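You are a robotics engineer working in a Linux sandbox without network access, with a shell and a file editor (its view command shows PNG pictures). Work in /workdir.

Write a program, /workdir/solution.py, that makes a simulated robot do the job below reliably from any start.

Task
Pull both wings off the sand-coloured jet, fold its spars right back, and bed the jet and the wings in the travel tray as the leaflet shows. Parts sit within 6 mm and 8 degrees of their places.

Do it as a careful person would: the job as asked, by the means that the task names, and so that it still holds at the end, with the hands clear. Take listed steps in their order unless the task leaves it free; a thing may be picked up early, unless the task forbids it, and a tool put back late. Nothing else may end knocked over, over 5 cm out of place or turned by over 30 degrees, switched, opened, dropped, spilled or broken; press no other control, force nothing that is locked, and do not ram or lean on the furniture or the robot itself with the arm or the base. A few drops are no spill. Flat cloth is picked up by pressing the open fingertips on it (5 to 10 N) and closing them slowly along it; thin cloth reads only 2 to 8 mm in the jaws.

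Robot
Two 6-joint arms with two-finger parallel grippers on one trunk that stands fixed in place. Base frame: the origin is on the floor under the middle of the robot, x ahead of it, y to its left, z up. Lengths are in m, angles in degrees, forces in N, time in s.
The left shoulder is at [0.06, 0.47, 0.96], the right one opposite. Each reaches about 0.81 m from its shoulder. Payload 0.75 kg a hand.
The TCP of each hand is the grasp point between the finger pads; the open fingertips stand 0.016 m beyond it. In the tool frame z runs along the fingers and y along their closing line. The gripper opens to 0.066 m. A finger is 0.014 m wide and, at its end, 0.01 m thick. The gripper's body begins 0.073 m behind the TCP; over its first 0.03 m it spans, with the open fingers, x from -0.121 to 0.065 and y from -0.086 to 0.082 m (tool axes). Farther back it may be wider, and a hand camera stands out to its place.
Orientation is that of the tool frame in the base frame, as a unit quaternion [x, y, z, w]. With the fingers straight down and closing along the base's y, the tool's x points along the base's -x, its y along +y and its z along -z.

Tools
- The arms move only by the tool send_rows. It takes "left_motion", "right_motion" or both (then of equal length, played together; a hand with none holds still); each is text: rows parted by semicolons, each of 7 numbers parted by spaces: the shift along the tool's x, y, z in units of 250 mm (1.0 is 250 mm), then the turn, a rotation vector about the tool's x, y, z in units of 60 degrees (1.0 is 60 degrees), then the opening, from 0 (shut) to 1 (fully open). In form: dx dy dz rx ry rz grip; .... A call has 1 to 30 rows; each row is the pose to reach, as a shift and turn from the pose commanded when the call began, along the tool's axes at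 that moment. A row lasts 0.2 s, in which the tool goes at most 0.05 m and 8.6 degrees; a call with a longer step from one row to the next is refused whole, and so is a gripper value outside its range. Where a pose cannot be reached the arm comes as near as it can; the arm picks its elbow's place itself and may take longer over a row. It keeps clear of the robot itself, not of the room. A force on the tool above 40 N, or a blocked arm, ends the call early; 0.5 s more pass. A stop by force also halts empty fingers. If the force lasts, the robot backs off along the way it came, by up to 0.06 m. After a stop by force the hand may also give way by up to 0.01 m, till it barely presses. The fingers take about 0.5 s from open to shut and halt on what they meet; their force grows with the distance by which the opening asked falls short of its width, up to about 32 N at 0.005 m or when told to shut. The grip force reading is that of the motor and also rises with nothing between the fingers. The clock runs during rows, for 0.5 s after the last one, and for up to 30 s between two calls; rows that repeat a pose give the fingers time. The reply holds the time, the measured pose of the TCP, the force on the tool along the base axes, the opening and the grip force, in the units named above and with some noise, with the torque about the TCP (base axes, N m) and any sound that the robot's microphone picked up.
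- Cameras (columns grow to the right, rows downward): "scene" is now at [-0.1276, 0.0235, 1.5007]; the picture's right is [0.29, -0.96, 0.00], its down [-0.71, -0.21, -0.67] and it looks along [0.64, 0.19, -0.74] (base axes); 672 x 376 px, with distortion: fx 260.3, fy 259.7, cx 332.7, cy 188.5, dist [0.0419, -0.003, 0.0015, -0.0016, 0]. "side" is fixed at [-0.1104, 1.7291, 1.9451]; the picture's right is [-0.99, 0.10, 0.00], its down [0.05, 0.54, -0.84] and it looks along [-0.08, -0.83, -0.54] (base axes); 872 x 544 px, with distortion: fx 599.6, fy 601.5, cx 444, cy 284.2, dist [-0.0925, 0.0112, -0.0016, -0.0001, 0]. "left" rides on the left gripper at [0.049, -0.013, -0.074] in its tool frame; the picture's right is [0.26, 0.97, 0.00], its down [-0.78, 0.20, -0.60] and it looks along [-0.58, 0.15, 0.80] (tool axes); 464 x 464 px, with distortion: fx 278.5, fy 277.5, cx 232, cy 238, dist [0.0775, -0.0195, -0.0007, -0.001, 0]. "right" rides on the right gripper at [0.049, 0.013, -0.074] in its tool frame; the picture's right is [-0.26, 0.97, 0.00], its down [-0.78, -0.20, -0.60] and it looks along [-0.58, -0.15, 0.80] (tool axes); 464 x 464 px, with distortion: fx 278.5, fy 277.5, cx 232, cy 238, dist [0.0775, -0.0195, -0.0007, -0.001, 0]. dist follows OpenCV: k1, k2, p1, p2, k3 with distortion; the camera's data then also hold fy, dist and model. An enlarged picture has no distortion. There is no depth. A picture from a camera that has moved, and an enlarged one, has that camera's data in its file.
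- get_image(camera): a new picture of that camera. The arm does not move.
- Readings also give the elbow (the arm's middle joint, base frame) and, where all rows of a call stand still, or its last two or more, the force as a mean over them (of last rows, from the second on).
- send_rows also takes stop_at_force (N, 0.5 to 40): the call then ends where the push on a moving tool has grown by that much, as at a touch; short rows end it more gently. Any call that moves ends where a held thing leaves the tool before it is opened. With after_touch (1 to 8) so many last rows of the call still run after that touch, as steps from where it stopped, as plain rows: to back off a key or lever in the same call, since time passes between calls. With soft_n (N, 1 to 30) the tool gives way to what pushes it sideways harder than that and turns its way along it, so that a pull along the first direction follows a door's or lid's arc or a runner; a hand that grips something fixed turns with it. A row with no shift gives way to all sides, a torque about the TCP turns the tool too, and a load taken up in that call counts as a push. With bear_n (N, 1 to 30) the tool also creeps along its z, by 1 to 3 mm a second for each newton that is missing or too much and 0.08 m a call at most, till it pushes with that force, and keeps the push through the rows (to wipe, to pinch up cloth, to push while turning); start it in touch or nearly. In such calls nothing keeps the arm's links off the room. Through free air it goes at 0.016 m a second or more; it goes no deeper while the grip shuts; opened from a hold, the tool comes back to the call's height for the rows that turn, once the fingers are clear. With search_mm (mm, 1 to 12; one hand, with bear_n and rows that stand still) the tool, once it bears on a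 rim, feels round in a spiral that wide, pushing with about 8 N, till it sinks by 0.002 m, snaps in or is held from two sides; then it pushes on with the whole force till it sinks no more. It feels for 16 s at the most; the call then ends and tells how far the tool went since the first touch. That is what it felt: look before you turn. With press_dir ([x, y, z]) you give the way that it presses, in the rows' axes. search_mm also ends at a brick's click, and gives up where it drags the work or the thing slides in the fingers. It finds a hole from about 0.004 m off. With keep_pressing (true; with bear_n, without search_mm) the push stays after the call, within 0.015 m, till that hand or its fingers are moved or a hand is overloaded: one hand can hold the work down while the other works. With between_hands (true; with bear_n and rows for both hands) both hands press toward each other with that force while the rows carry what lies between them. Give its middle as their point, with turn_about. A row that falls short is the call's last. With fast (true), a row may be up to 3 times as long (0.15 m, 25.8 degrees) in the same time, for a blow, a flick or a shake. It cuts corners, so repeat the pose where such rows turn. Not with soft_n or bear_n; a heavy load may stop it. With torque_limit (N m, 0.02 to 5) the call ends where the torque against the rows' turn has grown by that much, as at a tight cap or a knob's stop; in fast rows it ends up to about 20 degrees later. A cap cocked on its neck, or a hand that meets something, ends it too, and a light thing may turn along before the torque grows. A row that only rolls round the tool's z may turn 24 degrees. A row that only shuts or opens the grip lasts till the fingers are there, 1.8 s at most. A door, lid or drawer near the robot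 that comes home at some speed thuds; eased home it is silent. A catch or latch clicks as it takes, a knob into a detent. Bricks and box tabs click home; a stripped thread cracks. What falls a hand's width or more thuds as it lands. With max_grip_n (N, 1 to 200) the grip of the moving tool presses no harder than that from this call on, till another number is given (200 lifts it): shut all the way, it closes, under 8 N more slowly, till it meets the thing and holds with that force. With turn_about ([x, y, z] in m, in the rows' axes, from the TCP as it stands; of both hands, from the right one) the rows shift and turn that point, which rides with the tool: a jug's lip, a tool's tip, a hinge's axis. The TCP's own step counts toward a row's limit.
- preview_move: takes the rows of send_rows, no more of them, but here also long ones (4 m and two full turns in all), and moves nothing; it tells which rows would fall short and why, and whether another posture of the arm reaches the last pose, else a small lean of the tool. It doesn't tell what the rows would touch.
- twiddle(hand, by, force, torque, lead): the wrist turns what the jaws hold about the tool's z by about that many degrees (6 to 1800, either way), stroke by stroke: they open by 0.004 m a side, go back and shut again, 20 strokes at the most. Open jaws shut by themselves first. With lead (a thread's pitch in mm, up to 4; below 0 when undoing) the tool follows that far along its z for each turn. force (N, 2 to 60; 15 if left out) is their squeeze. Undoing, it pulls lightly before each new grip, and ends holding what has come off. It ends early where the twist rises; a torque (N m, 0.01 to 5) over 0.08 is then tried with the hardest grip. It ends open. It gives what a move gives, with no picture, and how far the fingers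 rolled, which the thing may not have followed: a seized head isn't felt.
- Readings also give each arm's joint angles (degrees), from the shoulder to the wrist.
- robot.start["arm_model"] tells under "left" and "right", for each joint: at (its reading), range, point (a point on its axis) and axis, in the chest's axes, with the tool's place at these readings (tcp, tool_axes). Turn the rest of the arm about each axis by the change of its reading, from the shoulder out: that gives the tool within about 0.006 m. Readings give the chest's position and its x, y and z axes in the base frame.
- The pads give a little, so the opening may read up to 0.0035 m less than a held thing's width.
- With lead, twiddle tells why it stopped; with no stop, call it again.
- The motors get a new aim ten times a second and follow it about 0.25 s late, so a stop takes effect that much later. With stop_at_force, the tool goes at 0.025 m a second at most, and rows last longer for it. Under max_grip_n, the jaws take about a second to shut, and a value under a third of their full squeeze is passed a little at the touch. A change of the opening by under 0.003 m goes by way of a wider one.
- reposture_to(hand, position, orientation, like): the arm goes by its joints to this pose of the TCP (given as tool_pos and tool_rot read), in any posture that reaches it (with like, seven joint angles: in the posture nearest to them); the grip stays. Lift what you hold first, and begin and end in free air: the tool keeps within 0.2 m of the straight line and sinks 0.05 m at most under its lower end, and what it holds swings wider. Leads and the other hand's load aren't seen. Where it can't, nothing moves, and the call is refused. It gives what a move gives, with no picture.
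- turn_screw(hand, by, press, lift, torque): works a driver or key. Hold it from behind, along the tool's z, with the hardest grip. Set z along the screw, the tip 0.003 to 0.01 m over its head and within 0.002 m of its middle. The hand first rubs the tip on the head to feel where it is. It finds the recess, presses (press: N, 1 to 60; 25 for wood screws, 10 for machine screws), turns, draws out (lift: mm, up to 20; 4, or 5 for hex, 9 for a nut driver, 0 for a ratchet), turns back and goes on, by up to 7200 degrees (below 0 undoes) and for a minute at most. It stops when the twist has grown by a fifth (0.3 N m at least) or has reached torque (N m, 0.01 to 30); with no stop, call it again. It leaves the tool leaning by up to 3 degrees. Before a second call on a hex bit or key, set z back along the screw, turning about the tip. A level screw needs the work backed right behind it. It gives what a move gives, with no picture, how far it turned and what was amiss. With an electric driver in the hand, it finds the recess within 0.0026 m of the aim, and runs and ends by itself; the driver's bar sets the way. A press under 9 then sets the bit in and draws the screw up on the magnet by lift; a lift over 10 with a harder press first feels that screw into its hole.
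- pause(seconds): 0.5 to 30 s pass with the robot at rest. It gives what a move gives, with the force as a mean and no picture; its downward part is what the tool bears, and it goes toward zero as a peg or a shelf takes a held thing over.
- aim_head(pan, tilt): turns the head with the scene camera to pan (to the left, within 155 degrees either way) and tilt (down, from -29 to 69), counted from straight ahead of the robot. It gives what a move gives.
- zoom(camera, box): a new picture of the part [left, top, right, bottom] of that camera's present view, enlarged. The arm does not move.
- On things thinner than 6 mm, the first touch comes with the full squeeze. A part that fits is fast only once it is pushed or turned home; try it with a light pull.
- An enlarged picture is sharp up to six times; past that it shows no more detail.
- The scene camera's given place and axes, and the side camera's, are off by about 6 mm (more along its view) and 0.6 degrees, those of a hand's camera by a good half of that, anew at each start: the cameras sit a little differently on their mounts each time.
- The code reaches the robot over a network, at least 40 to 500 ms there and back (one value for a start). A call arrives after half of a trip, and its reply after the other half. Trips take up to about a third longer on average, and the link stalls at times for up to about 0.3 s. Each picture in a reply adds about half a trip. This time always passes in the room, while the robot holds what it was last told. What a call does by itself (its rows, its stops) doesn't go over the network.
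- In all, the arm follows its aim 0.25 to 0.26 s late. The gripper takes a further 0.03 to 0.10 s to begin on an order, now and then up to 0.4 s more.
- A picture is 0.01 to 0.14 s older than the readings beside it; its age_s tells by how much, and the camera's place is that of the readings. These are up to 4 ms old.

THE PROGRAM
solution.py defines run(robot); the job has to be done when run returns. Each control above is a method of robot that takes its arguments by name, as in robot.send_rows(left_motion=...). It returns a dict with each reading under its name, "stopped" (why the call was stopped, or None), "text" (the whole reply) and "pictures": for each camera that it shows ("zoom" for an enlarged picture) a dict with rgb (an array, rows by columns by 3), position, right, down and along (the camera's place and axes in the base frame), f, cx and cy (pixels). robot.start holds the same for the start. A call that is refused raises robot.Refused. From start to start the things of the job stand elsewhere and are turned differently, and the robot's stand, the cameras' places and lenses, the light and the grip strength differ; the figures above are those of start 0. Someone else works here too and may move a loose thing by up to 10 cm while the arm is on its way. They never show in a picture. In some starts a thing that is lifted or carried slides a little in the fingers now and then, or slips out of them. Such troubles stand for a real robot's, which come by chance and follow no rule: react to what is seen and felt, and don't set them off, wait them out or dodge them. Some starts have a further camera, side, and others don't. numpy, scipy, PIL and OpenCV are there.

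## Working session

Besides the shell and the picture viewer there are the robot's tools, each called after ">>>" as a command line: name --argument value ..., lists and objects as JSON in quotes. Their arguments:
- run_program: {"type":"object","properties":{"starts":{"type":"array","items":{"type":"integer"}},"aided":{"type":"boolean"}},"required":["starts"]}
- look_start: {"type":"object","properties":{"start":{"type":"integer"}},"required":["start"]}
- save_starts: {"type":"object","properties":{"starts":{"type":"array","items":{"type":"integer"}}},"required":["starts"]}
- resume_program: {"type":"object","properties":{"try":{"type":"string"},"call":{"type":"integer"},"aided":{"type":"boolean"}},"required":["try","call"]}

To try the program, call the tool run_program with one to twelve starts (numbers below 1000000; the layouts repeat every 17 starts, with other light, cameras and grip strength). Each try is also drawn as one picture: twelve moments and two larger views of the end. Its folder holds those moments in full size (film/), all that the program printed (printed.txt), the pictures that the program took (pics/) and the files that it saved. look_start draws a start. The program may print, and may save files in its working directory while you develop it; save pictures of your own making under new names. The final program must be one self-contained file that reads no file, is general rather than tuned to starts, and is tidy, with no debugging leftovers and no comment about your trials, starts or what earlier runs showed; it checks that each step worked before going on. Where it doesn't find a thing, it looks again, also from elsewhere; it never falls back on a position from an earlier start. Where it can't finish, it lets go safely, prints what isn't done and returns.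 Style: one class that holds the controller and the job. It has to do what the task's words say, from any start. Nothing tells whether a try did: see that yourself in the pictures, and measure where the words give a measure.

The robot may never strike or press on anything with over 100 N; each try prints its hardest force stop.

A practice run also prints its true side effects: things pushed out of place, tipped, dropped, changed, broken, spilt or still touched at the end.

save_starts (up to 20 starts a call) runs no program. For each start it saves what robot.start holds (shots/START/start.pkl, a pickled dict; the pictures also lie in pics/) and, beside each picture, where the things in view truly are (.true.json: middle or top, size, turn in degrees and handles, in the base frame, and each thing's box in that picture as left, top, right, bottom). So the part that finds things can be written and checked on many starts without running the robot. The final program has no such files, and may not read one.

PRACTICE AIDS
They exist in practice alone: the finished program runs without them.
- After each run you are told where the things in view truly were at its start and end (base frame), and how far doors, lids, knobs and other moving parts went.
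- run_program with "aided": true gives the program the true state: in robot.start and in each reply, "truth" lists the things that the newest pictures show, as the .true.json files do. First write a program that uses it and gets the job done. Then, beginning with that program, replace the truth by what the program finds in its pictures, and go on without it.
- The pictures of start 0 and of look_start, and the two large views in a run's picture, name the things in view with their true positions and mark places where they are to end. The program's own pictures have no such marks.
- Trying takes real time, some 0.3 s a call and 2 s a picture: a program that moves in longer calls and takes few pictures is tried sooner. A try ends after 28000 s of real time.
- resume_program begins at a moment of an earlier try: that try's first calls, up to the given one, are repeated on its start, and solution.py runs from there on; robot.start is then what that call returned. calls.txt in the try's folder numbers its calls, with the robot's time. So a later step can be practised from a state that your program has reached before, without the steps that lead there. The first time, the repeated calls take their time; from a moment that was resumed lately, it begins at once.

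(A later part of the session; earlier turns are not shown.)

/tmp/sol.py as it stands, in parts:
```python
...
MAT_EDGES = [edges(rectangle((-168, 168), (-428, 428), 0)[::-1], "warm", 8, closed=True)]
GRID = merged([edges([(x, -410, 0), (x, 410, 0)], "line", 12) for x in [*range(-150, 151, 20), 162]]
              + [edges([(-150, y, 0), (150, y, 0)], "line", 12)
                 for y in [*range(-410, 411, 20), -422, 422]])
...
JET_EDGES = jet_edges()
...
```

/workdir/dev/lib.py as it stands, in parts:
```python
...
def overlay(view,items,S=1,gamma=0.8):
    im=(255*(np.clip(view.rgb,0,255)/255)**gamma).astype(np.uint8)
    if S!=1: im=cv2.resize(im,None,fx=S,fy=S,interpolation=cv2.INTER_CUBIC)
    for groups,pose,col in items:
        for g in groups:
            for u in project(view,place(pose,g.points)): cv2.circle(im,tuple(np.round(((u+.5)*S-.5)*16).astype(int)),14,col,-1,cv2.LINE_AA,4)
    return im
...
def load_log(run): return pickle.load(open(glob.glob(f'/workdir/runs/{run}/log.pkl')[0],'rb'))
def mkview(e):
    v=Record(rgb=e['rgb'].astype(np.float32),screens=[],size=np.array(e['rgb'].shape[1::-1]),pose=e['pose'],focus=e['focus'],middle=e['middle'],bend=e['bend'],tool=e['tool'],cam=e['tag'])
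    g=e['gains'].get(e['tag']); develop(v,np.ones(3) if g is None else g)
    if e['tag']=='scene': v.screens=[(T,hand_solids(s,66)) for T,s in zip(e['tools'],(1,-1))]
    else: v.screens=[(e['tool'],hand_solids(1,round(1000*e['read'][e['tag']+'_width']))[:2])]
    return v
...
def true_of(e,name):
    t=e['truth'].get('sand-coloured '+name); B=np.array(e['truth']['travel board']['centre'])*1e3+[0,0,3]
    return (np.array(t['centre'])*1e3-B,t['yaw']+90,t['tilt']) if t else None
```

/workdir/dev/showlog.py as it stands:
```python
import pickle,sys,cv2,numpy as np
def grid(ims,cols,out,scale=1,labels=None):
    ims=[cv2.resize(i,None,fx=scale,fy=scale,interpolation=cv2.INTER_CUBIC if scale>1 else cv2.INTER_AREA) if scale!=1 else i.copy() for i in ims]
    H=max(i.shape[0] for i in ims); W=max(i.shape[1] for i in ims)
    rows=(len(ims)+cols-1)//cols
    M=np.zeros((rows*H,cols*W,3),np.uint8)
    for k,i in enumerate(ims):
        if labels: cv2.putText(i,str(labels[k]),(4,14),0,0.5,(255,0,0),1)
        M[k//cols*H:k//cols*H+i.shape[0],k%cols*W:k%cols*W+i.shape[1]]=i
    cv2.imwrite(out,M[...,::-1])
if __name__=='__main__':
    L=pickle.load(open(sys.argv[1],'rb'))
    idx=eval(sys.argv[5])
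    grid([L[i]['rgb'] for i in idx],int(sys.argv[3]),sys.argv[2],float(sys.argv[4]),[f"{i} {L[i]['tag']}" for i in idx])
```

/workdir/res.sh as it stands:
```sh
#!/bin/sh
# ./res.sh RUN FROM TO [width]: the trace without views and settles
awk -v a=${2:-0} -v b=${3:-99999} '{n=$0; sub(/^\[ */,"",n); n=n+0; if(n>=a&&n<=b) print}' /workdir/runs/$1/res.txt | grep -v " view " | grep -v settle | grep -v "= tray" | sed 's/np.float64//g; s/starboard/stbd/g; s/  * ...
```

>>> run_program --starts '[51,68,85,49,66,83,37,38,46,48,50,41]' --aided true

```text
start 51: the program ran to its end; ended at 1240 s after 474 calls; force stops 0; side effects: none; picture: runs/047_start51/film.png
truly, at the start (base frame, m): sand-coloured jet middle [0.551, 0.23, 0.8], turned -102.0 degrees; sand-coloured port wing middle [0.394, 0.167, 0.753], turned -97.0 degrees; sand-coloured starboard wing middle [0.635, 0.169, 0.794], turned -90.0 degrees; travel board middle [0.505, 0.0, 0.747], turned -90.0 degrees; travel tray middle [0.485, -0.215, 0.763], turned -90.0 degrees; port stub spar middle [0.462, 0.199, 0.797], turned to 0.0 degrees (shut 48.0, open 0.0)
truly, at the end (base frame, m): sand-coloured jet middle [0.487, -0.213, 0.806], turned -90.0 degrees; sand-coloured port wing middle [0.418, -0.082, 0.772], turned 179.0 degrees; sand-coloured starboard wing middle [0.557, -0.082, 0.772], turned 0.0 degrees; port stub spar middle [0.418, -0.278, 0.803], turned to 48.0 degrees (shut 48.0, open 0.0); starboard stub spar middle [0.556, -0.278, 0.803], turned to 48.0 degrees (shut 48.0, open 0.0); travel tray middle [0.485, -0.215, 0.763], turned -90.0 degrees
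truly, parts that move: port stub spar turns from 48 (shut) to 0 (open) degrees: 0 at the start, 0 to 48 on the way, 48 at the end; starboard stub spar turns from 48 (shut) to 0 (open) degrees: 0 at the start, 0 to 48 on the way, 48 at the end
A step failed: the jet is not where it should be.
A step failed: the port wing is not where it should be.
Done: the spars are folded, and the jet and both wings are in the tray.
calls 474 wall 1574 cpu 175

start 68: the program ran to its end; ended at 3120 s after 1028 calls; force stops 0; side effects: none; picture: runs/047_start68/film.png
truly, at the start (base frame, m): sand-coloured jet middle [0.551, 0.23, 0.8], turned -102.0 degrees; sand-coloured port wing middle [0.394, 0.167, 0.753], turned -97.0 degrees; sand-coloured starboard wing middle [0.635, 0.169, 0.794], turned -90.0 degrees; travel tray middle [0.485, -0.215, 0.763], turned -90.0 degrees; travel board middle [0.505, 0.0, 0.747], turned -90.0 degrees; port stub spar middle [0.462, 0.199, 0.797], turned to 0.0 degrees (shut 48.0, open 0.0); starboard stub spar middle [0.621, 0.166, 0.797], turned to 0.0 degrees (shut 48.0, open 0.0)
truly, at the end (base frame, m): sand-coloured jet middle [0.487, -0.215, 0.806], turned -90.0 degrees; sand-coloured port wing middle [0.418, -0.085, 0.772], turned -180.0 degrees; sand-coloured starboard wing middle [0.556, -0.084, 0.772], turned 0.0 degrees; port stub spar middle [0.418, -0.28, 0.803], turned to 48.0 degrees (shut 48.0, open 0.0); starboard stub spar middle [0.556, -0.28, 0.803], turned to 47.9 degrees (shut 48.0, open 0.0); travel tray middle [0.485, -0.215, 0.763], turned -90.0 degrees
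truly, parts that move: port stub spar turns from 48 (shut) to 0 (open) degrees: 0 at the start, 0 to 48 on the way, 48 at the end; starboard stub spar turns from 48 (shut) to 0 (open) degrees: 0 at the start, 0 to 48 on the way, 47.9 at the end
A step failed: the left arm halted: out of reach.
A step failed: the right arm halted: stopped in row 10 (right hand): the arm was blocked; the commanded pose is now the measured one.
A step failed: the left arm halted: out of reach.
A step failed: the left arm halted: stopped in row 9 (left hand): the held thing left the tool; the commanded pose is now the measured one.
A step failed: the starboard wing sits tight.
A step failed: the starboard wing sits tight.
A step failed: the left arm halted: out of reach.
A step failed: the right arm halted: stopped in row 5 (right hand): the arm was blocked; the commanded pose is now the measured one.
A step failed: the left arm halted: stopped in row 13 (left hand): the held thing left the tool; the commanded pose is now the measured one.
A step failed: the left arm halted: stopped in row 1 (left hand): the held thing left the tool; the commanded pose is now the measured one.
A step failed: the jet is not where it should be.
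A step failed: the left arm halted: stopped in row 16 (left hand): the held thing left the tool; the commanded pose is now the measured one.
Done: the spars are folded, and the jet and both wings are in the tray.
calls 1028 wall 3842 cpu 441

start 85: the program ran to its end; ended at 2517 s after 938 calls; force stops 0; side effects: none; picture: runs/047_start85/film.png
truly, at the start (base frame, m): sand-coloured jet middle [0.551, 0.23, 0.8], turned -102.0 degrees; sand-coloured port wing middle [0.394, 0.167, 0.753], turned -97.0 degrees; sand-coloured starboard wing middle [0.635, 0.169, 0.794], turned -90.0 degrees; port stub spar middle [0.462, 0.199, 0.797], turned to 0.0 degrees (shut 48.0, open 0.0); travel tray middle [0.485, -0.215, 0.763], turned -90.0 degrees; travel board middle [0.505, 0.0, 0.747], turned -90.0 degrees; starboard stub spar middle [0.621, 0.166, 0.797], turned to 0.0 degrees (shut 48.0, open 0.0)
truly, at the end (base frame, m): sand-coloured jet middle [0.486, -0.214, 0.806], turned -90.0 degrees; sand-coloured port wing middle [0.418, -0.082, 0.772], turned 180.0 degrees; sand-coloured starboard wing middle [0.555, -0.083, 0.772], turned 0.0 degrees; port stub spar middle [0.418, -0.28, 0.803], turned to 48.0 degrees (shut 48.0, open 0.0); starboard stub spar middle [0.556, -0.279, 0.803], turned to 47.2 degrees (shut 48.0, open 0.0); travel tray middle [0.486, -0.215, 0.763], turned -90.0 degrees
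truly, parts that move: port stub spar turns from 48 (shut) to 0 (open) degrees: 0 at the start, 0 to 48 on the way, 48 at the end; starboard stub spar turns from 48 (shut) to 0 (open) degrees: 0 at the start, 0 to 47.3 on the way, 47.2 at the end
A step failed: the left arm halted: out of reach.
A step failed: the starboard wing slipped out of the fingers.
A step failed: the starboard wing sits tight.
A step failed: the starboard wing sits tight.
A step failed: the left arm halted: out of reach.
A step failed: the right arm halted: stopped in row 6 (right hand): the arm was blocked; the commanded pose is now the measured one.
A step failed: the starboard wing sits tight.
A step failed: the starboard wing sits tight.
A step failed: the starboard wing is not where it should be.
A step failed: the starboard wing is not where it should be.
Done: the spars are folded, and the jet and both wings are in the tray.
calls 938 wall 3090 cpu 364

start 49: the program ran to its end; ended at 1962 s after 600 calls; force stops 0; side effects: show port wing on the floor; picture: runs/047_start49/film.png
truly, at the start (base frame, m): sand-coloured jet middle [0.55, 0.169, 0.8], turned -111.0 degrees; sand-coloured port wing middle [0.408, 0.043, 0.8], turned -73.0 degrees; sand-coloured starboard wing middle [0.655, 0.07, 0.796], turned -82.0 degrees; travel tray middle [0.485, -0.315, 0.763], turned -90.0 degrees; travel board middle [0.505, -0.1, 0.747], turned -90.0 degrees; port stub spar middle [0.457, 0.152, 0.797], turned to 0.0 degrees (shut 48.0, open 0.0); starboard stub spar middle [0.608, 0.094, 0.797], turned to 3.3 degrees (shut 48.0, open 0.0)
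truly, at the end (base frame, m): sand-coloured jet middle [0.484, -0.315, 0.806], turned -92.0 degrees; sand-coloured port wing middle [0.305, 0.143, 0.003], turned -71.0 degrees; sand-coloured starboard wing middle [0.556, -0.183, 0.772], turned 0.0 degrees; port stub spar middle [0.414, -0.379, 0.803], turned to 48.0 degrees (shut 48.0, open 0.0); starboard stub spar middle [0.551, -0.383, 0.803], turned to 48.0 degrees (shut 48.0, open 0.0); travel tray middle [0.485, -0.315, 0.763], turned -90.0 degrees
truly, parts that move: port stub spar turns from 48 (shut) to 0 (open) degrees: 0 at the start, 0 to 48 on the way, 48 at the end; starboard stub spar turns from 48 (shut) to 0 (open) degrees: 3.3 at the start, -0 to 48 on the way, 48 at the end
A step failed: the port wing sits tight.
A step failed: the fingers missed the starboard wing.
Not done: the port wing is not in its bed.
calls 600 wall 2144 cpu 265

start 66: the program ran to its end; ended at 1888 s after 592 calls; force stops 0; side effects: none; picture: runs/047_start66/film.png
truly, at the start (base frame, m): sand-coloured jet middle [0.55, 0.169, 0.8], turned -111.0 degrees; sand-coloured port wing middle [0.408, 0.043, 0.8], turned -73.0 degrees; sand-coloured starboard wing middle [0.655, 0.07, 0.796], turned -82.0 degrees; travel board middle [0.505, -0.1, 0.747], turned -90.0 degrees; port stub spar middle [0.457, 0.152, 0.797], turned to 0.0 degrees (shut 48.0, open 0.0); travel tray middle [0.485, -0.315, 0.763], turned -90.0 degrees
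truly, at the end (base frame, m): sand-coloured jet middle [0.493, -0.32, 0.806], turned -91.0 degrees; sand-coloured port wing middle [0.425, -0.186, 0.772], turned 179.0 degrees; sand-coloured starboard wing middle [0.566, -0.19, 0.772], turned -1.0 degrees; port stub spar middle [0.423, -0.383, 0.803], turned to 47.9 degrees (shut 48.0, open 0.0); starboard stub spar middle [0.561, -0.386, 0.803], turned to 48.0 degrees (shut 48.0, open 0.0); travel tray middle [0.492, -0.32, 0.763], turned -91.0 degrees
truly, parts that move: port stub spar turns from 48 (shut) to 0 (open) degrees: 0 at the start, 0 to 48 on the way, 47.9 at the end; starboard stub spar turns from 48 (shut) to 0 (open) degrees: 3.3 at the start, -0 to 48 on the way, 48 at the end
A step failed: the port wing sits tight.
A step failed: the jet is not where it should be.
A step failed: the fingers missed the starboard wing.
A step failed: the fingers missed the port wing.
Done: the spars are folded, and the jet and both wings are in the tray.
calls 592 wall 2257 cpu 350

start 83: the program ran to its end; ended at 2182 s after 760 calls; force stops 0; side effects: none; picture: runs/047_start83/film.png
truly, at the start (base frame, m): sand-coloured jet middle [0.55, 0.169, 0.8], turned -111.0 degrees; sand-coloured port wing middle [0.408, 0.043, 0.8], turned -73.0 degrees; sand-coloured starboard wing middle [0.655, 0.07, 0.796], turned -82.0 degrees; port stub spar middle [0.457, 0.152, 0.797], turned to 0.0 degrees (shut 48.0, open 0.0); travel tray middle [0.485, -0.315, 0.763], turned -90.0 degrees; travel board middle [0.505, -0.1, 0.747], turned -90.0 degrees; starboard stub spar middle [0.608, 0.094, 0.797], turned to 3.3 degrees (shut 48.0, open 0.0)
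truly, at the end (base frame, m): sand-coloured jet middle [0.488, -0.314, 0.806], turned -90.0 degrees; sand-coloured port wing middle [0.416, -0.185, 0.772], turned 179.0 degrees; sand-coloured starboard wing middle [0.555, -0.184, 0.772], turned 0.0 degrees; port stub spar middle [0.419, -0.379, 0.803], turned to 47.8 degrees (shut 48.0, open 0.0); starboard stub spar middle [0.557, -0.378, 0.803], turned to 47.5 degrees (shut 48.0, open 0.0); travel tray middle [0.486, -0.315, 0.763], turned -90.0 degrees
truly, parts that move: port stub spar turns from 48 (shut) to 0 (open) degrees: 0 at the start, 0 to 48 on the way, 47.8 at the end; starboard stub spar turns from 48 (shut) to 0 (open) degrees: 3.3 at the start, 0 to 48 on the way, 47.5 at the end
A step failed: the port wing sits tight.
A step failed: the fingers missed the starboard wing.
A step failed: the fingers missed the starboard wing.
A step failed: the right arm halted: stopped in row 21 (right hand): the held thing left the tool; the commanded pose is now the measured one.
Done: the spars are folded, and the jet and both wings are in the tray.
calls 760 wall 2964 cpu 667

start 37: the program ran to its end; ended at 432 s after 130 calls; force stops 0; side effects: show port wing on the floor; show jet broken; picture: runs/047_start37/film.png
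truly, at the start (base frame, m): sand-coloured jet middle [0.452, 0.217, 0.8], turned -98.0 degrees; sand-coloured port wing middle [0.347, 0.067, 0.808], turned -90.0 degrees; sand-coloured starboard wing middle [0.581, 0.068, 0.753], turned -87.0 degrees; travel tray middle [0.435, -0.315, 0.763], turned -90.0 degrees; travel board middle [0.455, -0.1, 0.747], turned -90.0 degrees; port stub spar middle [0.364, 0.181, 0.797], turned to 0.0 degrees (shut 48.0, open 0.0); starboard stub spar middle [0.526, 0.158, 0.797], turned to 0.0 degrees (shut 48.0, open 0.0); travel leaflet middle [0.759, -0.299, 0.873], turned -94.0 degrees
truly, at the end (base frame, m): sand-coloured jet middle [-8.211, -0.399, -59.995], turned 153.0 degrees; sand-coloured port wing middle [-1.382, 1.13, 0.003], turned -139.0 degrees; sand-coloured starboard wing middle [0.581, 0.068, 0.753], turned -87.0 degrees; travel tray middle [0.435, -0.315, 0.763], turned -90.0 degrees
truly, parts that move: port stub spar turns from 48 (shut) to 0 (open) degrees: 0 at the start, 0 to 6.6 on the way, 6.6 at the end; starboard stub spar turns from 48 (shut) to 0 (open) degrees: 0 at the start, 0 to 0 on the way, -0 at the end
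A step failed: the left arm halted: stopped in row 12 (left hand): the held thing left the tool; the commanded pose is now the measured one.
Not done: the jet was not found.
calls 130 wall 579 cpu 85

start 38: the program ran to its end; ended at 648 s after 326 calls; force stops 0; side effects: none; picture: runs/047_start38/film.png
truly, at the start (base frame, m): sand-coloured jet middle [0.497, 0.278, 0.8], turned -133.0 degrees; sand-coloured port wing middle [0.347, 0.118, 0.753], turned -101.0 degrees; sand-coloured starboard wing middle [0.585, 0.119, 0.753], turned -90.0 degrees; port stub spar middle [0.405, 0.298, 0.797], turned to 0.0 degrees (shut 48.0, open 0.0); travel board middle [0.455, -0.05, 0.747], turned -90.0 degrees; starboard stub spar middle [0.524, 0.187, 0.797], turned to 0.0 degrees (shut 48.0, open 0.0); travel tray middle [0.435, -0.265, 0.763], turned -90.0 degrees
truly, at the end (base frame, m): sand-coloured jet middle [0.437, -0.263, 0.806], turned -90.0 degrees; sand-coloured port wing middle [0.367, -0.134, 0.772], turned 180.0 degrees; sand-coloured starboard wing middle [0.507, -0.133, 0.772], turned 0.0 degrees; port stub spar middle [0.368, -0.328, 0.803], turned to 47.8 degrees (shut 48.0, open 0.0); starboard stub spar middle [0.506, -0.328, 0.803], turned to 47.9 degrees (shut 48.0, open 0.0); travel tray middle [0.436, -0.265, 0.763], turned -90.0 degrees
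truly, parts that move: port stub spar turns from 48 (shut) to 0 (open) degrees: 0 at the start, 0 to 48 on the way, 47.8 at the end; starboard stub spar turns from 48 (shut) to 0 (open) degrees: 0 at the start, 0 to 48 on the way, 47.9 at the end
A step failed: the left arm halted: stopped in row 8 (left hand): the held thing left the tool; the commanded pose is now the measured one.
Done: the spars are folded, and the jet and both wings are in the tray.
calls 326 wall 869 cpu 71

start 46: the program ran to its end; ended at 822 s after 358 calls; force stops 0; side effects: none; picture: runs/047_start46/film.png
truly, at the start (base frame, m): sand-coloured jet middle [0.5, 0.212, 0.8], turned -112.0 degrees; sand-coloured port wing middle [0.342, 0.134, 0.753], turned 134.0 degrees; sand-coloured starboard wing middle [0.584, 0.119, 0.753], turned -90.0 degrees; travel board middle [0.455, -0.05, 0.747], turned -90.0 degrees; travel tray middle [0.435, -0.265, 0.763], turned -90.0 degrees; port stub spar middle [0.406, 0.197, 0.797], turned to 0.0 degrees (shut 48.0, open 0.0); starboard stub spar middle [0.558, 0.137, 0.797], turned to 0.0 degrees (shut 48.0, open 0.0)
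truly, at the end (base frame, m): sand-coloured jet middle [0.434, -0.264, 0.806], turned -90.0 degrees; sand-coloured port wing middle [0.366, -0.132, 0.772], turned 180.0 degrees; sand-coloured starboard wing middle [0.507, -0.132, 0.772], turned 0.0 degrees; port stub spar middle [0.365, -0.329, 0.803], turned to 48.0 degrees (shut 48.0, open 0.0); starboard stub spar middle [0.503, -0.328, 0.803], turned to 47.9 degrees (shut 48.0, open 0.0); travel tray middle [0.435, -0.265, 0.763], turned -90.0 degrees
truly, parts that move: port stub spar turns from 48 (shut) to 0 (open) degrees: 0 at the start, 0 to 48 on the way, 48 at the end; starboard stub spar turns from 48 (shut) to 0 (open) degrees: 0 at the start, 0 to 48 on the way, 47.9 at the end
A step failed: the left arm halted: stopped in row 6 (left hand): the held thing left the tool; the commanded pose is now the measured one.
Done: the spars are folded, and the jet and both wings are in the tray.
calls 358 wall 1015 cpu 86

start 48: the program ran to its end; ended at 5469 s after 1802 calls; force stops 0; side effects: none; picture: runs/047_start48/film.png
truly, at the start (base frame, m): sand-coloured jet middle [0.613, 0.272, 0.8], turned -123.0 degrees; sand-coloured port wing middle [0.393, 0.156, 0.753], turned -111.0 degrees; sand-coloured starboard wing middle [0.656, 0.159, 0.77], turned -97.0 degrees; port stub spar middle [0.518, 0.277, 0.797], turned to 0.0 degrees (shut 48.0, open 0.0); travel board middle [0.505, 0.0, 0.747], turned -90.0 degrees; travel tray middle [0.485, -0.215, 0.763], turned -90.0 degrees; starboard stub spar middle [0.654, 0.187, 0.797], turned to 0.0 degrees (shut 48.0, open 0.0)
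truly, at the end (base frame, m): sand-coloured jet middle [0.613, 0.272, 0.8], turned -123.0 degrees; sand-coloured port wing middle [0.393, 0.156, 0.753], turned -111.0 degrees; sand-coloured starboard wing middle [0.656, 0.159, 0.77], turned -97.0 degrees; port stub spar middle [0.518, 0.277, 0.797], turned to 0.0 degrees (shut 48.0, open 0.0); travel tray middle [0.485, -0.215, 0.763], turned -90.0 degrees
truly, parts that move: port stub spar turns from 48 (shut) to 0 (open) degrees: 0 at the start, 0 to 0 on the way, 0 at the end; starboard stub spar turns from 48 (shut) to 0 (open) degrees: 0 at the start, 0 to 0 on the way, 0 at the end
A step failed: the left hand's camera does not make out the board.
A step failed: the left hand's camera does not make out the board.
A step failed: the left hand's camera does not make out the board.
A step failed: the left hand's camera does not make out the board.
A step failed: the left hand's camera does not make out the board.
A step failed: the left hand's camera does not make out the board.
A step failed: the left hand's camera does not make out the board.
A step failed: the left hand's camera does not make out the board.
A step failed: the left hand's camera does not make out the board.
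A step failed: the left hand's camera does not make out the board.
A step failed: the left hand's camera does not make out the board.
A step failed: the left hand's camera does not make out the board.
A step failed: the left hand's camera does not make out the board.
A step failed: the left hand's camera does not make out the board.
A step failed: the left hand's camera does not make out the board.
A step failed: the left hand's camera does not make out the board.
A step failed: the left hand's camera does not make out the board.
A step failed: the left hand's camera does not make out the board.
A step failed: the left hand's camera does not make out the board.
A step failed: the left hand's camera does not make out the board.
A step failed: the left hand's camera does not make out the board.
A step failed: the left hand's camera does not make out the board.
A step failed: the left hand's camera does not make out the board.
A step failed: the left hand's camera does not make out the board.
A step failed: the left hand's camera does not make out the board.
A step failed: the left hand's camera does not make out the board.
A step failed: the left hand's camera does not make out the board.
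A step failed: the left hand's camera does not make out the board.
A step failed: the left hand's camera does not make out the board.
A step failed: the left hand's camera does not make out the board.
A step failed: the left hand's camera does not make out the board.
Not done: the board was not made out.
calls 1802 wall 5766 cpu 861

start 50: the program ran to its end; ended at 675 s after 320 calls; force stops 0; side effects: none; picture: runs/047_start50/film.png
truly, at the start (base frame, m): sand-coloured jet middle [0.515, 0.225, 0.8], turned -90.0 degrees; sand-coloured port wing middle [0.395, 0.169, 0.797], turned -90.0 degrees; sand-coloured starboard wing middle [0.635, 0.169, 0.797], turned -90.0 degrees; port stub spar middle [0.434, 0.177, 0.797], turned to 0.0 degrees (shut 48.0, open 0.0); travel board middle [0.505, 0.0, 0.747], turned -90.0 degrees; travel tray middle [0.485, -0.215, 0.763], turned -90.0 degrees
truly, at the end (base frame, m): sand-coloured jet middle [0.486, -0.213, 0.806], turned -90.0 degrees; sand-coloured port wing middle [0.416, -0.083, 0.772], turned 180.0 degrees; sand-coloured starboard wing middle [0.556, -0.083, 0.772], turned 0.0 degrees; port stub spar middle [0.418, -0.279, 0.803], turned to 48.0 degrees (shut 48.0, open 0.0); starboard stub spar middle [0.556, -0.278, 0.803], turned to 48.0 degrees (shut 48.0, open 0.0); travel tray middle [0.485, -0.215, 0.763], turned -90.0 degrees
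truly, parts that move: port stub spar turns from 48 (shut) to 0 (open) degrees: 0 at the start, 0 to 48 on the way, 48 at the end; starboard stub spar turns from 48 (shut) to 0 (open) degrees: 0.5 at the start, 0.5 to 48 on the way, 48 at the end
A step failed: the right arm halted: stopped in row 5 (right hand): the arm was blocked; the commanded pose is now the measured one.
Done: the spars are folded, and the jet and both wings are in the tray.
calls 320 wall 890 cpu 67

start 41: the program ran to its end; ended at 739 s after 337 calls; force stops 0; side effects: none; picture: runs/047_start41/film.png
truly, at the start (base frame, m): sand-coloured jet middle [0.51, 0.255, 0.8], turned -105.0 degrees; sand-coloured port wing middle [0.391, 0.172, 0.802], turned -90.0 degrees; sand-coloured starboard wing middle [0.637, 0.169, 0.797], turned -97.0 degrees; port stub spar middle [0.419, 0.23, 0.797], turned to 0.0 degrees (shut 48.0, open 0.0); starboard stub spar middle [0.576, 0.186, 0.797], turned to 1.5 degrees (shut 48.0, open 0.0); travel tray middle [0.485, -0.215, 0.763], turned -90.0 degrees; travel board middle [0.505, 0.0, 0.747], turned -90.0 degrees
truly, at the end (base frame, m): sand-coloured jet middle [0.487, -0.213, 0.806], turned -90.0 degrees; sand-coloured port wing middle [0.416, -0.081, 0.772], turned -180.0 degrees; sand-coloured starboard wing middle [0.554, -0.083, 0.772], turned -3.0 degrees; port stub spar middle [0.417, -0.277, 0.803], turned to 47.9 degrees (shut 48.0, open 0.0); starboard stub spar middle [0.555, -0.278, 0.803], turned to 48.0 degrees (shut 48.0, open 0.0); travel tray middle [0.485, -0.215, 0.763], turned -90.0 degrees
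truly, parts that move: port stub spar turns from 48 (shut) to 0 (open) degrees: 0 at the start, 0 to 48 on the way, 47.9 at the end; starboard stub spar turns from 48 (shut) to 0 (open) degrees: 1.5 at the start, 1.5 to 48 on the way, 48 at the end
A step failed: the right arm halted: stopped in row 5 (right hand): the arm was blocked; the commanded pose is now the measured one.
A step failed: the right arm halted: stopped in row 3 (left hand): the held thing left the tool; the commanded pose is now the measured one.
Done: the spars are folded, and the jet and both wings are in the tray.
calls 337 wall 989 cpu 80
```

```bash
cd /workdir; head -24 runs/047_start48/res.txt | cut -c1-130; ./res.sh 047_start37 38 100 170 | grep -v "= tray" | head -40; cd dev; cat > t57.py <<'E'
from lib import *
run=sys.argv[1]; L=load_log(run); ims=[]
for i in eval(sys.argv[2]):
    e=L[i]; v=mkview(e); print(i,e['tag'],e['gains'].get(e['tag']),v.rgb.mean())
    ims.append(overlay(v,[(MAT_EDGES,np.eye(4),(0,255,0)),(GRID,np.eye(4),(255,0,0))]+[(JET_EDGES,e['things']['jet'],(0,0,255))]*('jet' in e['things'])))
grid(ims,3,'/workdir/v/a.png')
E
```

```text
[  2     0s] START_UP
[ 13     7s]   CALIBRATE right .
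[ 17    23s]     view 5 right ok 0.85 n351 [ 14.9  -1.3 -21.3  -0.1   0.2   0. ]
[ 21    42s]     view 6 right ok 0.87 n318 [ 2.5 10.   0.3  0.1 -0.2  0.1]
[ 24    56s]     view 7 right ok 0.85 n268 [ 3.4  1.3  1.7  0.3 -0.2 -0. ]
[ 26    61s]   CALIBRATE left .
[ 30    71s]     view 8 left ok 0.40 n359 [ 24.6  13.8 -13.9   0.1  -0.3   0.1]
[ 34    92s]     view 9 left UNSURE 0.40 n262 [ 2.7  2.4  0.5  0.1 -0.1 -0.1]
[ 37   102s]     view 10 left UNSURE 0.39 n208 [-3.4  3.8 -1.7 -0.1 -0.1 -0.2]
[ 40   114s]     view 11 left ok 0.56 n403 [ 24.1  12.7 -13.3   0.1  -0.3   0.1]
[ 44   133s]     view 12 left UNSURE 0.47 n275 [ 2.8  2.4  0.3  0.2 -0.2 -0. ]
[ 47   144s]     view 13 left UNSURE 0.40 n271 [-3.5  5.4 -2.6  0.1 -0.  -0.1]
[ 50   157s]     view 14 left ok 0.54 n455 [ 22.8  12.6 -12.7   0.1  -0.3   0.1]
[ 54   177s]     view 15 left UNSURE 0.54 n323 [ 3.3  4.4 -0.2  0.  -0.2 -0.1]
[ 57   187s]     view 16 left UNSURE 0.54 n299 [-3.6  4.7 -2.8  0.1 -0.1 -0. ]
[ 57   187s]     !! Trouble the left hand's camera does not make out the board
[ 57   187s] RECOVER
[ 57   187s]   RELEASE left
[ 58   190s]     jaws 73.0 -> 66.0 gf 0.1 tool [-103.6  336.1  148.2] F[ 0.8  0.1 -0.9]
[ 60   194s] START_UP
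[ 71   200s]   CALIBRATE right .
[ 75   215s]     view 22 right ok 0.97 n356 [ 0.1 -1.6  0.2 -0.1 -0.  -0.3]
[ 79   230s]     view 23 right ok 0.89 n309 [ 0.1  0.4 -0.3 -0.1 -0.2  0.1]
[ 82   239s]     view 24 right ok 0.86 n280 [ 1.2  0.6  0.5  0.2 -0.2  0. ]
[47 153s] = jet [-3.7 317.3 0.1] h-8.1 t0.3 | err [-1. 0.2 0.1] dh-0.1 tt0
[47 153s] = port wing [-108.8 167. 57.7] h0.8 t12.9 | err [-0.8 0. -0.3] dh0.8 tt13 level0 sc0.90 w4.08
[47 153s] = stbd wing [127.5 168.7 2.5] h3.5 t0.0 | err [1.5 0.7 -0.5] dh0.5 tt0 level1 sc0.80 w1.76
[47 153s] = spars {-1: (-0.5), 1: (-0.5)} [0.0, 0.0] ['the port spar is not folded', 'the stbd spar is not folded', 'the jet is not in its bed', 'the port wing is not in 
[47 153s] TAKE_OFF port wing
[47 153s] plan port wing left (-1, 5, -15, -1) -> [-142.8 167. 59.5] h1 t13 0.6s
[47 153s] PICK left port wing (-1, 5, -15, -1)
[49 162s] follow 0.80 n95 step[-0.5 0.4 0.9 0.2 -0.5 0.1] port wing [-109.3 167.4 58.6] h0.9 t12.6 | err [-1.3 0.4 0.6] dh0.9 tt13
[51 164s] follow 0.85 n101 step[-0.1 -0. -0.4 -0.2 0. 0.2] port wing [-109.4 167.4 58.2] h1.0 t12.5 | err [-1.4 0.4 0.2] dh1.0 tt13
[57 177s] jaws 0.0 -> 37.5 gf 21.1 tool [-118.6 155.7 64.5] F[-0.1 0.6 0. ]
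[58 177s] follow 0.71 n75 step[0.8 -1.6 -0.4 -1.7 1.5 0.8] port wing [-108.6 165.8 57.8] h1.5 t12.9 | err [-1.6 0.8 -0.2] dh1.5 tt12
[61 181s] jet came along 0.27 jet [-12.8 310.5 0.1] h-16.6 t0.4 | err [-0.9 0.2 0.1] dh0.4 tt0
[63 184s] follow 0.75 n77 step[0.8 -0.3 0.1 -2. -1.8 -0.4] port wing [-142.5 165.9 57.3] h0.6 t10.8 | err [-1.5 0.9 0.3] dh0.6 tt11
[63 184s] LIFT left 25
[65 187s] follow 0.75 n82 step[-0.9 2.6 19. -0.9 5.9 0.2] port wing [-143.4 168.5 76.3] h0.6 t16.1 | err [-1.4 0.5 -0.7] dh1.6 tt17
[65 187s] LAY_ASIDE port wing
[65 187s] plan port wing left (-1, 5, -15, -1) -> [-100. 380. 2.5] h-120 t0 0.5s
[65 187s] SET_WING_DOWN left .
[67 199s] HALT left ['stopped in row 12 (left hand): the held thing left the tool; the commanded pose is now the measured one'] [-1.6 0.7 -0.5]
[67 199s] !! Trouble the left arm halted: stopped in row 12 (left hand): the held thing left the tool; the commanded pose is now the measured one
[67 199s] RECOVER
[67 199s] RELEASE left
[68 200s] jaws 20.0 -> 19.8 gf 0.0 tool [-107.7 311.9 70. ] F[-2.6 0.9 1. ]
[70 205s] SURVEY .
[80 236s] = none
[80 236s] = stbd wing [126.9 168.6 2.7] h3.5 t0.1 | err [0.9 0.6 -0.3] dh0.5 tt0 level1 sc0.86 w4.56
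[80 236s] = spars {-1: (-0.5), 1: (-0.5)} [5.8, -0.0] ['the jet was not found']
[80 236s] SURVEY .
[92 284s] = none
[92 284s] = stbd wing [126.6 168.7 2.8] h3.6 t0.1 | err [0.6 0.7 -0.2] dh0.6 tt0 level1 sc0.84 w3.27
[92 284s] = spars {-1: (-0.5), 1: (-0.5)} [5.8, -0.0] ['the jet was not found']
[92 284s] SURVEY .
```

```bash
cd /workdir/dev; python3 t57.py 047_start48 "[8,9,15]"; python3 - <<'E'
from lib import *
L=load_log('047_start37'); ims=[]
for i,e in enumerate(L):
    if 52<=e['n']<=66:
        v=mkview(e); T=e['things']; print(i,e['n'],e['tag'],true_of(e,'jet'),true_of(e,'port wing'))
        ims.append(overlay(v,[(JET_EDGES,T['jet'],(0,255,0))]))
grid(ims[-3:],3,'/workdir/v/b.png')
E
sed -n 60,70p ../runs/047_start37/calls.txt; grep -i sound ../runs/047_start37/res.txt
```

```text
8 left [1.04 1.05 1.04] 90.46829
17 58 left (array([  3., 315.,  51.]), -9.0, 1) (array([-107.,  165.,   58.]), 0.0, 12)
18 60 left (array([-12., 310.,  50.]), -17.0, 0) (array([-141.,  166.,   57.]), 0.0, 11)
19 61 scene (array([-12., 310.,  50.]), -17.0, 0) (array([-141.,  166.,   57.]), 0.0, 11)
20 63 left (array([-11., 312.,  50.]), -17.0, 0) (array([-141.,  165.,   57.]), 0.0, 11)
21 65 left (array([-12., 314.,  54.]), -17.0, 7) (array([-142.,  168.,   77.]), -1.0, 17)
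60 181.0 s get_image
61 181.5 s zoom
62 183.8 s send_rows
63 184.2 s get_image
64 186.9 s send_rows
65 187.2 s get_image
66 195.6 s send_rows
67 198.7 s send_rows
68 200.2 s send_rows
69 202.4 s send_rows
70 204.7 s send_rowsTraceback (most recent call last):
  File "/workdir/dev/t57.py", line 5, in <module>
    ims.append(overlay(v,[(MAT_EDGES,np.eye(4),(0,255,0)),(GRID,np.eye(4),(255,0,0))]+[(JET_EDGES,e['things']['jet'],(0,0,255))]*('jet' in e['things'])))
                                                                                                  ~~~~~~~~~~~^^^^^^^
KeyError: 'jet'
```

View /workdir/v/a.png

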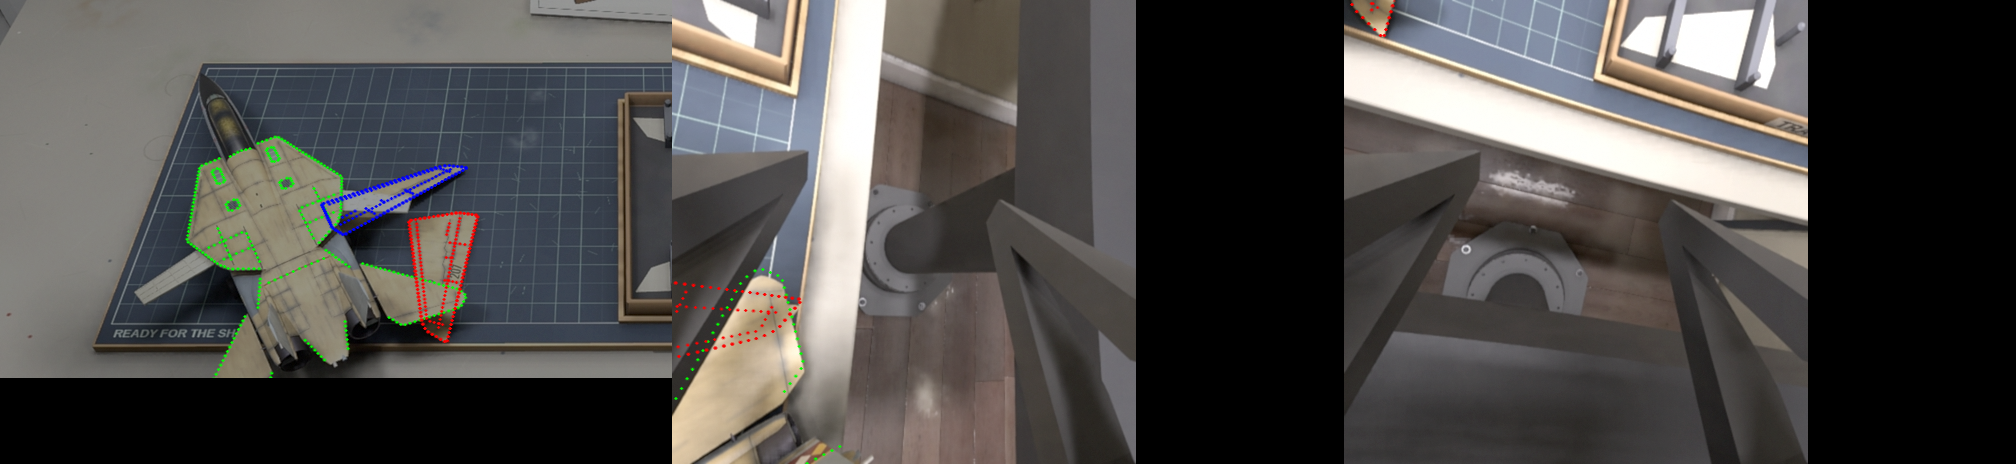

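View /workdir/v/b.png

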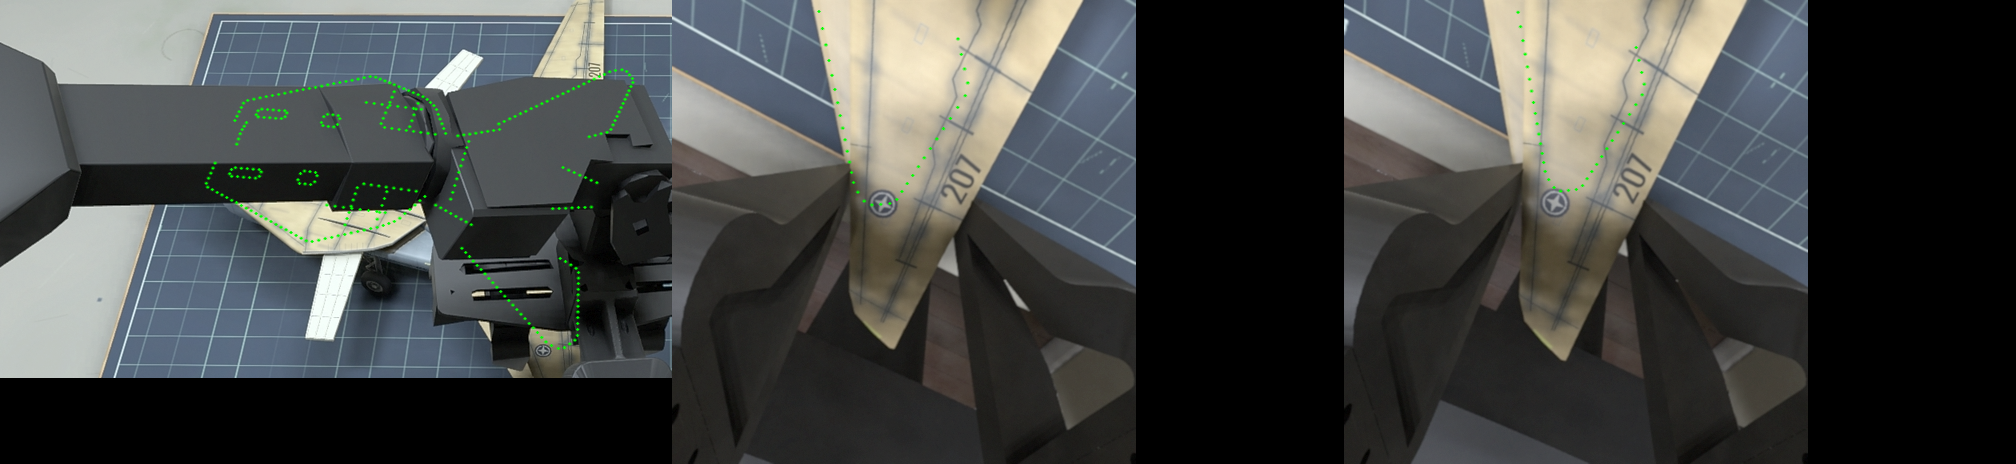

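```bash
cd /workdir/dev; sed -i "s/+\[(JET_EDGES,e\['things'\]\['jet'\],(0,0,255))\]\*('jet' in e\['things'\])/+[(JET_EDGES,T,(0,0,255)) for n,T in e['things'].items() if n=='jet']/" t57.py; python3 t57.py 047_start48 "[3,8,9]"; cd ..; ./res.sh 047_start49 38 175 150 | grep -v "= tray\|= spars" | head -70
```

```text
3 scene [0.6  0.63 0.63] 194.62833
8 left [1.04 1.05 1.04] 90.46829
9 left [1.04 1.05 1.04] 103.84649
[54 174s] = jet [45. 268.9 -0.6] h-20.7 t0.1 | err [-0. -0.1 -0.6] dh0.3 tt0
[54 174s] = stbd wing [150.2 170.4 46.9] h7.5 t12.3 | err [0.2 0.4 0.9] dh-0.5 tt12 level0 sc0.69 w3.42
[54 174s] = port wing [-96.5 143.4 50.4] h16.4 t2.8 | err [0.5 0.4 0.4] dh-0.6 tt3 level0 sc0.73 w0.34
[54 174s] TAKE_OFF port wing
[54 174s] plan port wing right (-1, 5, -30, -1) -> [-126.4 143.4 52. ] h16 t3 0.8s
[57 198s] PICK right port wing (-1, 5, -30, -1)
[60 211s] follow 0.83 n107 step[-1. 0.2 -0.8 0.3 -0.4 0.2] port wing [-97.4 143.6 49.6] h16.7 t2.5 | err [-0.4 0.6 -0.4] dh-0.3 tt3
[62 214s] follow 0.82 n106 step[-0.2 -0. 0. -1. -0.3 0.1] port wing [-97.6 143.5 49.6] h16.8 t2.3 | err [-0.6 0.5 -0.4] dh-0.2 tt3
[68 226s] jaws 0.0 -> 38.2 gf 17.7 tool [-107.6 129.2 52.7] F[-0.8 -1.5 0.2]
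[69 226s] follow 0.76 n90 step[-0.9 -0.5 0.3 0. -0.9 -0.4] port wing [-98.5 143.1 49.9] h16.4 t1.5 | err [-0.5 0.1 -0.1] dh0.4 tt2
[72 229s] jet came along 0.77 jet [21.9 262.2 -1.1] h-22.7 t0.3 | err [0.7 0. -1.1] dh0.3 tt0
[73 233s] !! Trouble the port wing sits tight
[73 233s] RECOVER
[74 234s] RELEASE right
[75 236s] jaws 45.2 -> 44.9 gf 0.1 tool [-111.6 130.3 52.6] F[1.7 2.1 -1.3]
[77 240s] SURVEY .
[97 321s] = jet [42.9 264.9 -0.6] h-21.1 t0.1 | err [-0.1 -0.1 -0.6] dh-0.1 tt0
[97 321s] = stbd wing [147.1 165.2 47.1] h6.7 t11.8 | err [0.1 0.2 1.1] dh-0.3 tt12 level0 sc0.71 w3.66
[97 321s] PRY stbd wing
[97 321s] !! NoWay the hands cannot both get at the jet
[97 321s] WORK_LOOSE stbd wing
[97 321s] !! NoWay the hands cannot both get at the jet
[97 321s] BRING_JET_BETWEEN stbd wing
[97 321s] plan jet right (0, -1, 35, -1) -> [-60. 340. 0.] h-30 t0 0.2s
[100 354s] PICK right jet (0, -1, 35, -1)
[102 360s] follow 0.76 n109 step[-0.4 0.1 0.3 0.1 0. 0.1] jet [42.5 265. -0.3] h-21.0 t0.1 | err [-0.5 -0.1 -0.3] dh-0.0 tt0
[104 362s] follow 0.69 n67 step[-0. -1.1 0.2 -0.2 -0. -0.1] jet [42.5 263.9 -0. ] h-21.2 t0.1 | err [-0.6 -1. -0. ] dh-0.2 tt0
[109 372s] jaws 0.0 -> 2.0 gf 31.7 tool [-37.1 138.1 61.6] F[1.6 2.3 0.4]
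[109 372s] SET_JET_DOWN right .
[109 372s] LIFT right 20
[111 375s] follow 0.64 n25 step[8.4 1.2 7.8 -2.9 -7.6 -0.1] jet [50.9 265.1 7.8] h-21.3 t8.3 | err [1.2 2.7 -3.7] dh-1.3 tt2
[113 377s] follow 0.72 n30 step[-9.5 -7.9 4.5 2.7 8.6 -0.6] jet [41.5 257.2 12.3] h-21.8 t1.0 | err [1.3 2.5 -4.7] dh-0.8 tt8
[115 382s] follow 0.75 n35 step[-95.9 68.6 -15.1 -8.7 -2.1 -11.3] jet [-54.4 325.7 -2.8] h-32.9 t9.0 | err [9.3 -2.5 -24.4] dh-3.9 tt8
[119 390s] RELEASE right 60
[120 392s] jaws 22.0 -> 22.0 gf 0.1 tool [-162.2 212.3 67. ] F[-0.5 1. -0.3]
[122 397s] SURVEY .
[146 491s] = jet [-75.1 348.9 -0.6] h-22.5 t0.1 | err [-1. -0.1 -0.6] dh-0.5 tt0
[146 491s] = stbd wing [25.2 243.9 47. ] h2.1 t10.9 | err [0.2 0.9 1. ] dh-0.9 tt12 level0 sc0.63 w4.72
[146 491s] PRY stbd wing
[146 491s] HOLD_JET right (0, 1, 45, 1) stbd wing
[149 520s] PICK right jet (0, 1, 45, 1)
[152 528s] follow 0.97 n109 step[-0.3 0.4 -0.2 0.2 -0.4 -0. ] jet [-75.4 349.3 -0.7] h-22.5 t0.4 | err [-1.7 0.1 -0.7] dh-0.5 tt0
[155 532s] follow 0.96 n100 step[-0. 0.3 -0. 0.1 -0.1 -0. ] jet [-75.5 349.6 -0.7] h-22.6 t0.5 | err [-1.8 0.3 -0.7] dh-0.6 tt0
[159 540s] jaws 0.0 -> 2.0 gf 32.4 tool [-105.2 202.1 59.6] F[-0.8 -0.9 -0.9]
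[160 540s] follow 0.89 n87 step[1.1 2.4 3.3 3. -1. -0.2] jet [-74.4 352. 2.6] h-22.7 t3.6 | err [-1.6 0. -1.5] dh0.3 tt4
[163 548s] follow 0.70 n68 step[0.9 -0.6 0.9 -0.1 0.5 -0.9] stbd wing [25.1 243.3 47.3] h1.1 t7.5 | err [0.1 0.3 0.3] dh0.1 tt8
[164 550s] jaws 0.0 -> 0.0 gf 24.9 tool [42.8 196.9 111.2] F[1.3 -1.4 0.6]
[169 569s] RELEASE right 60
[170 570s] jaws 22.2 -> 22.2 gf 0.2 tool [-104.9 202.5 61.1] F[0.9 1.1 -0.3]
[172 575s] SURVEY .
```

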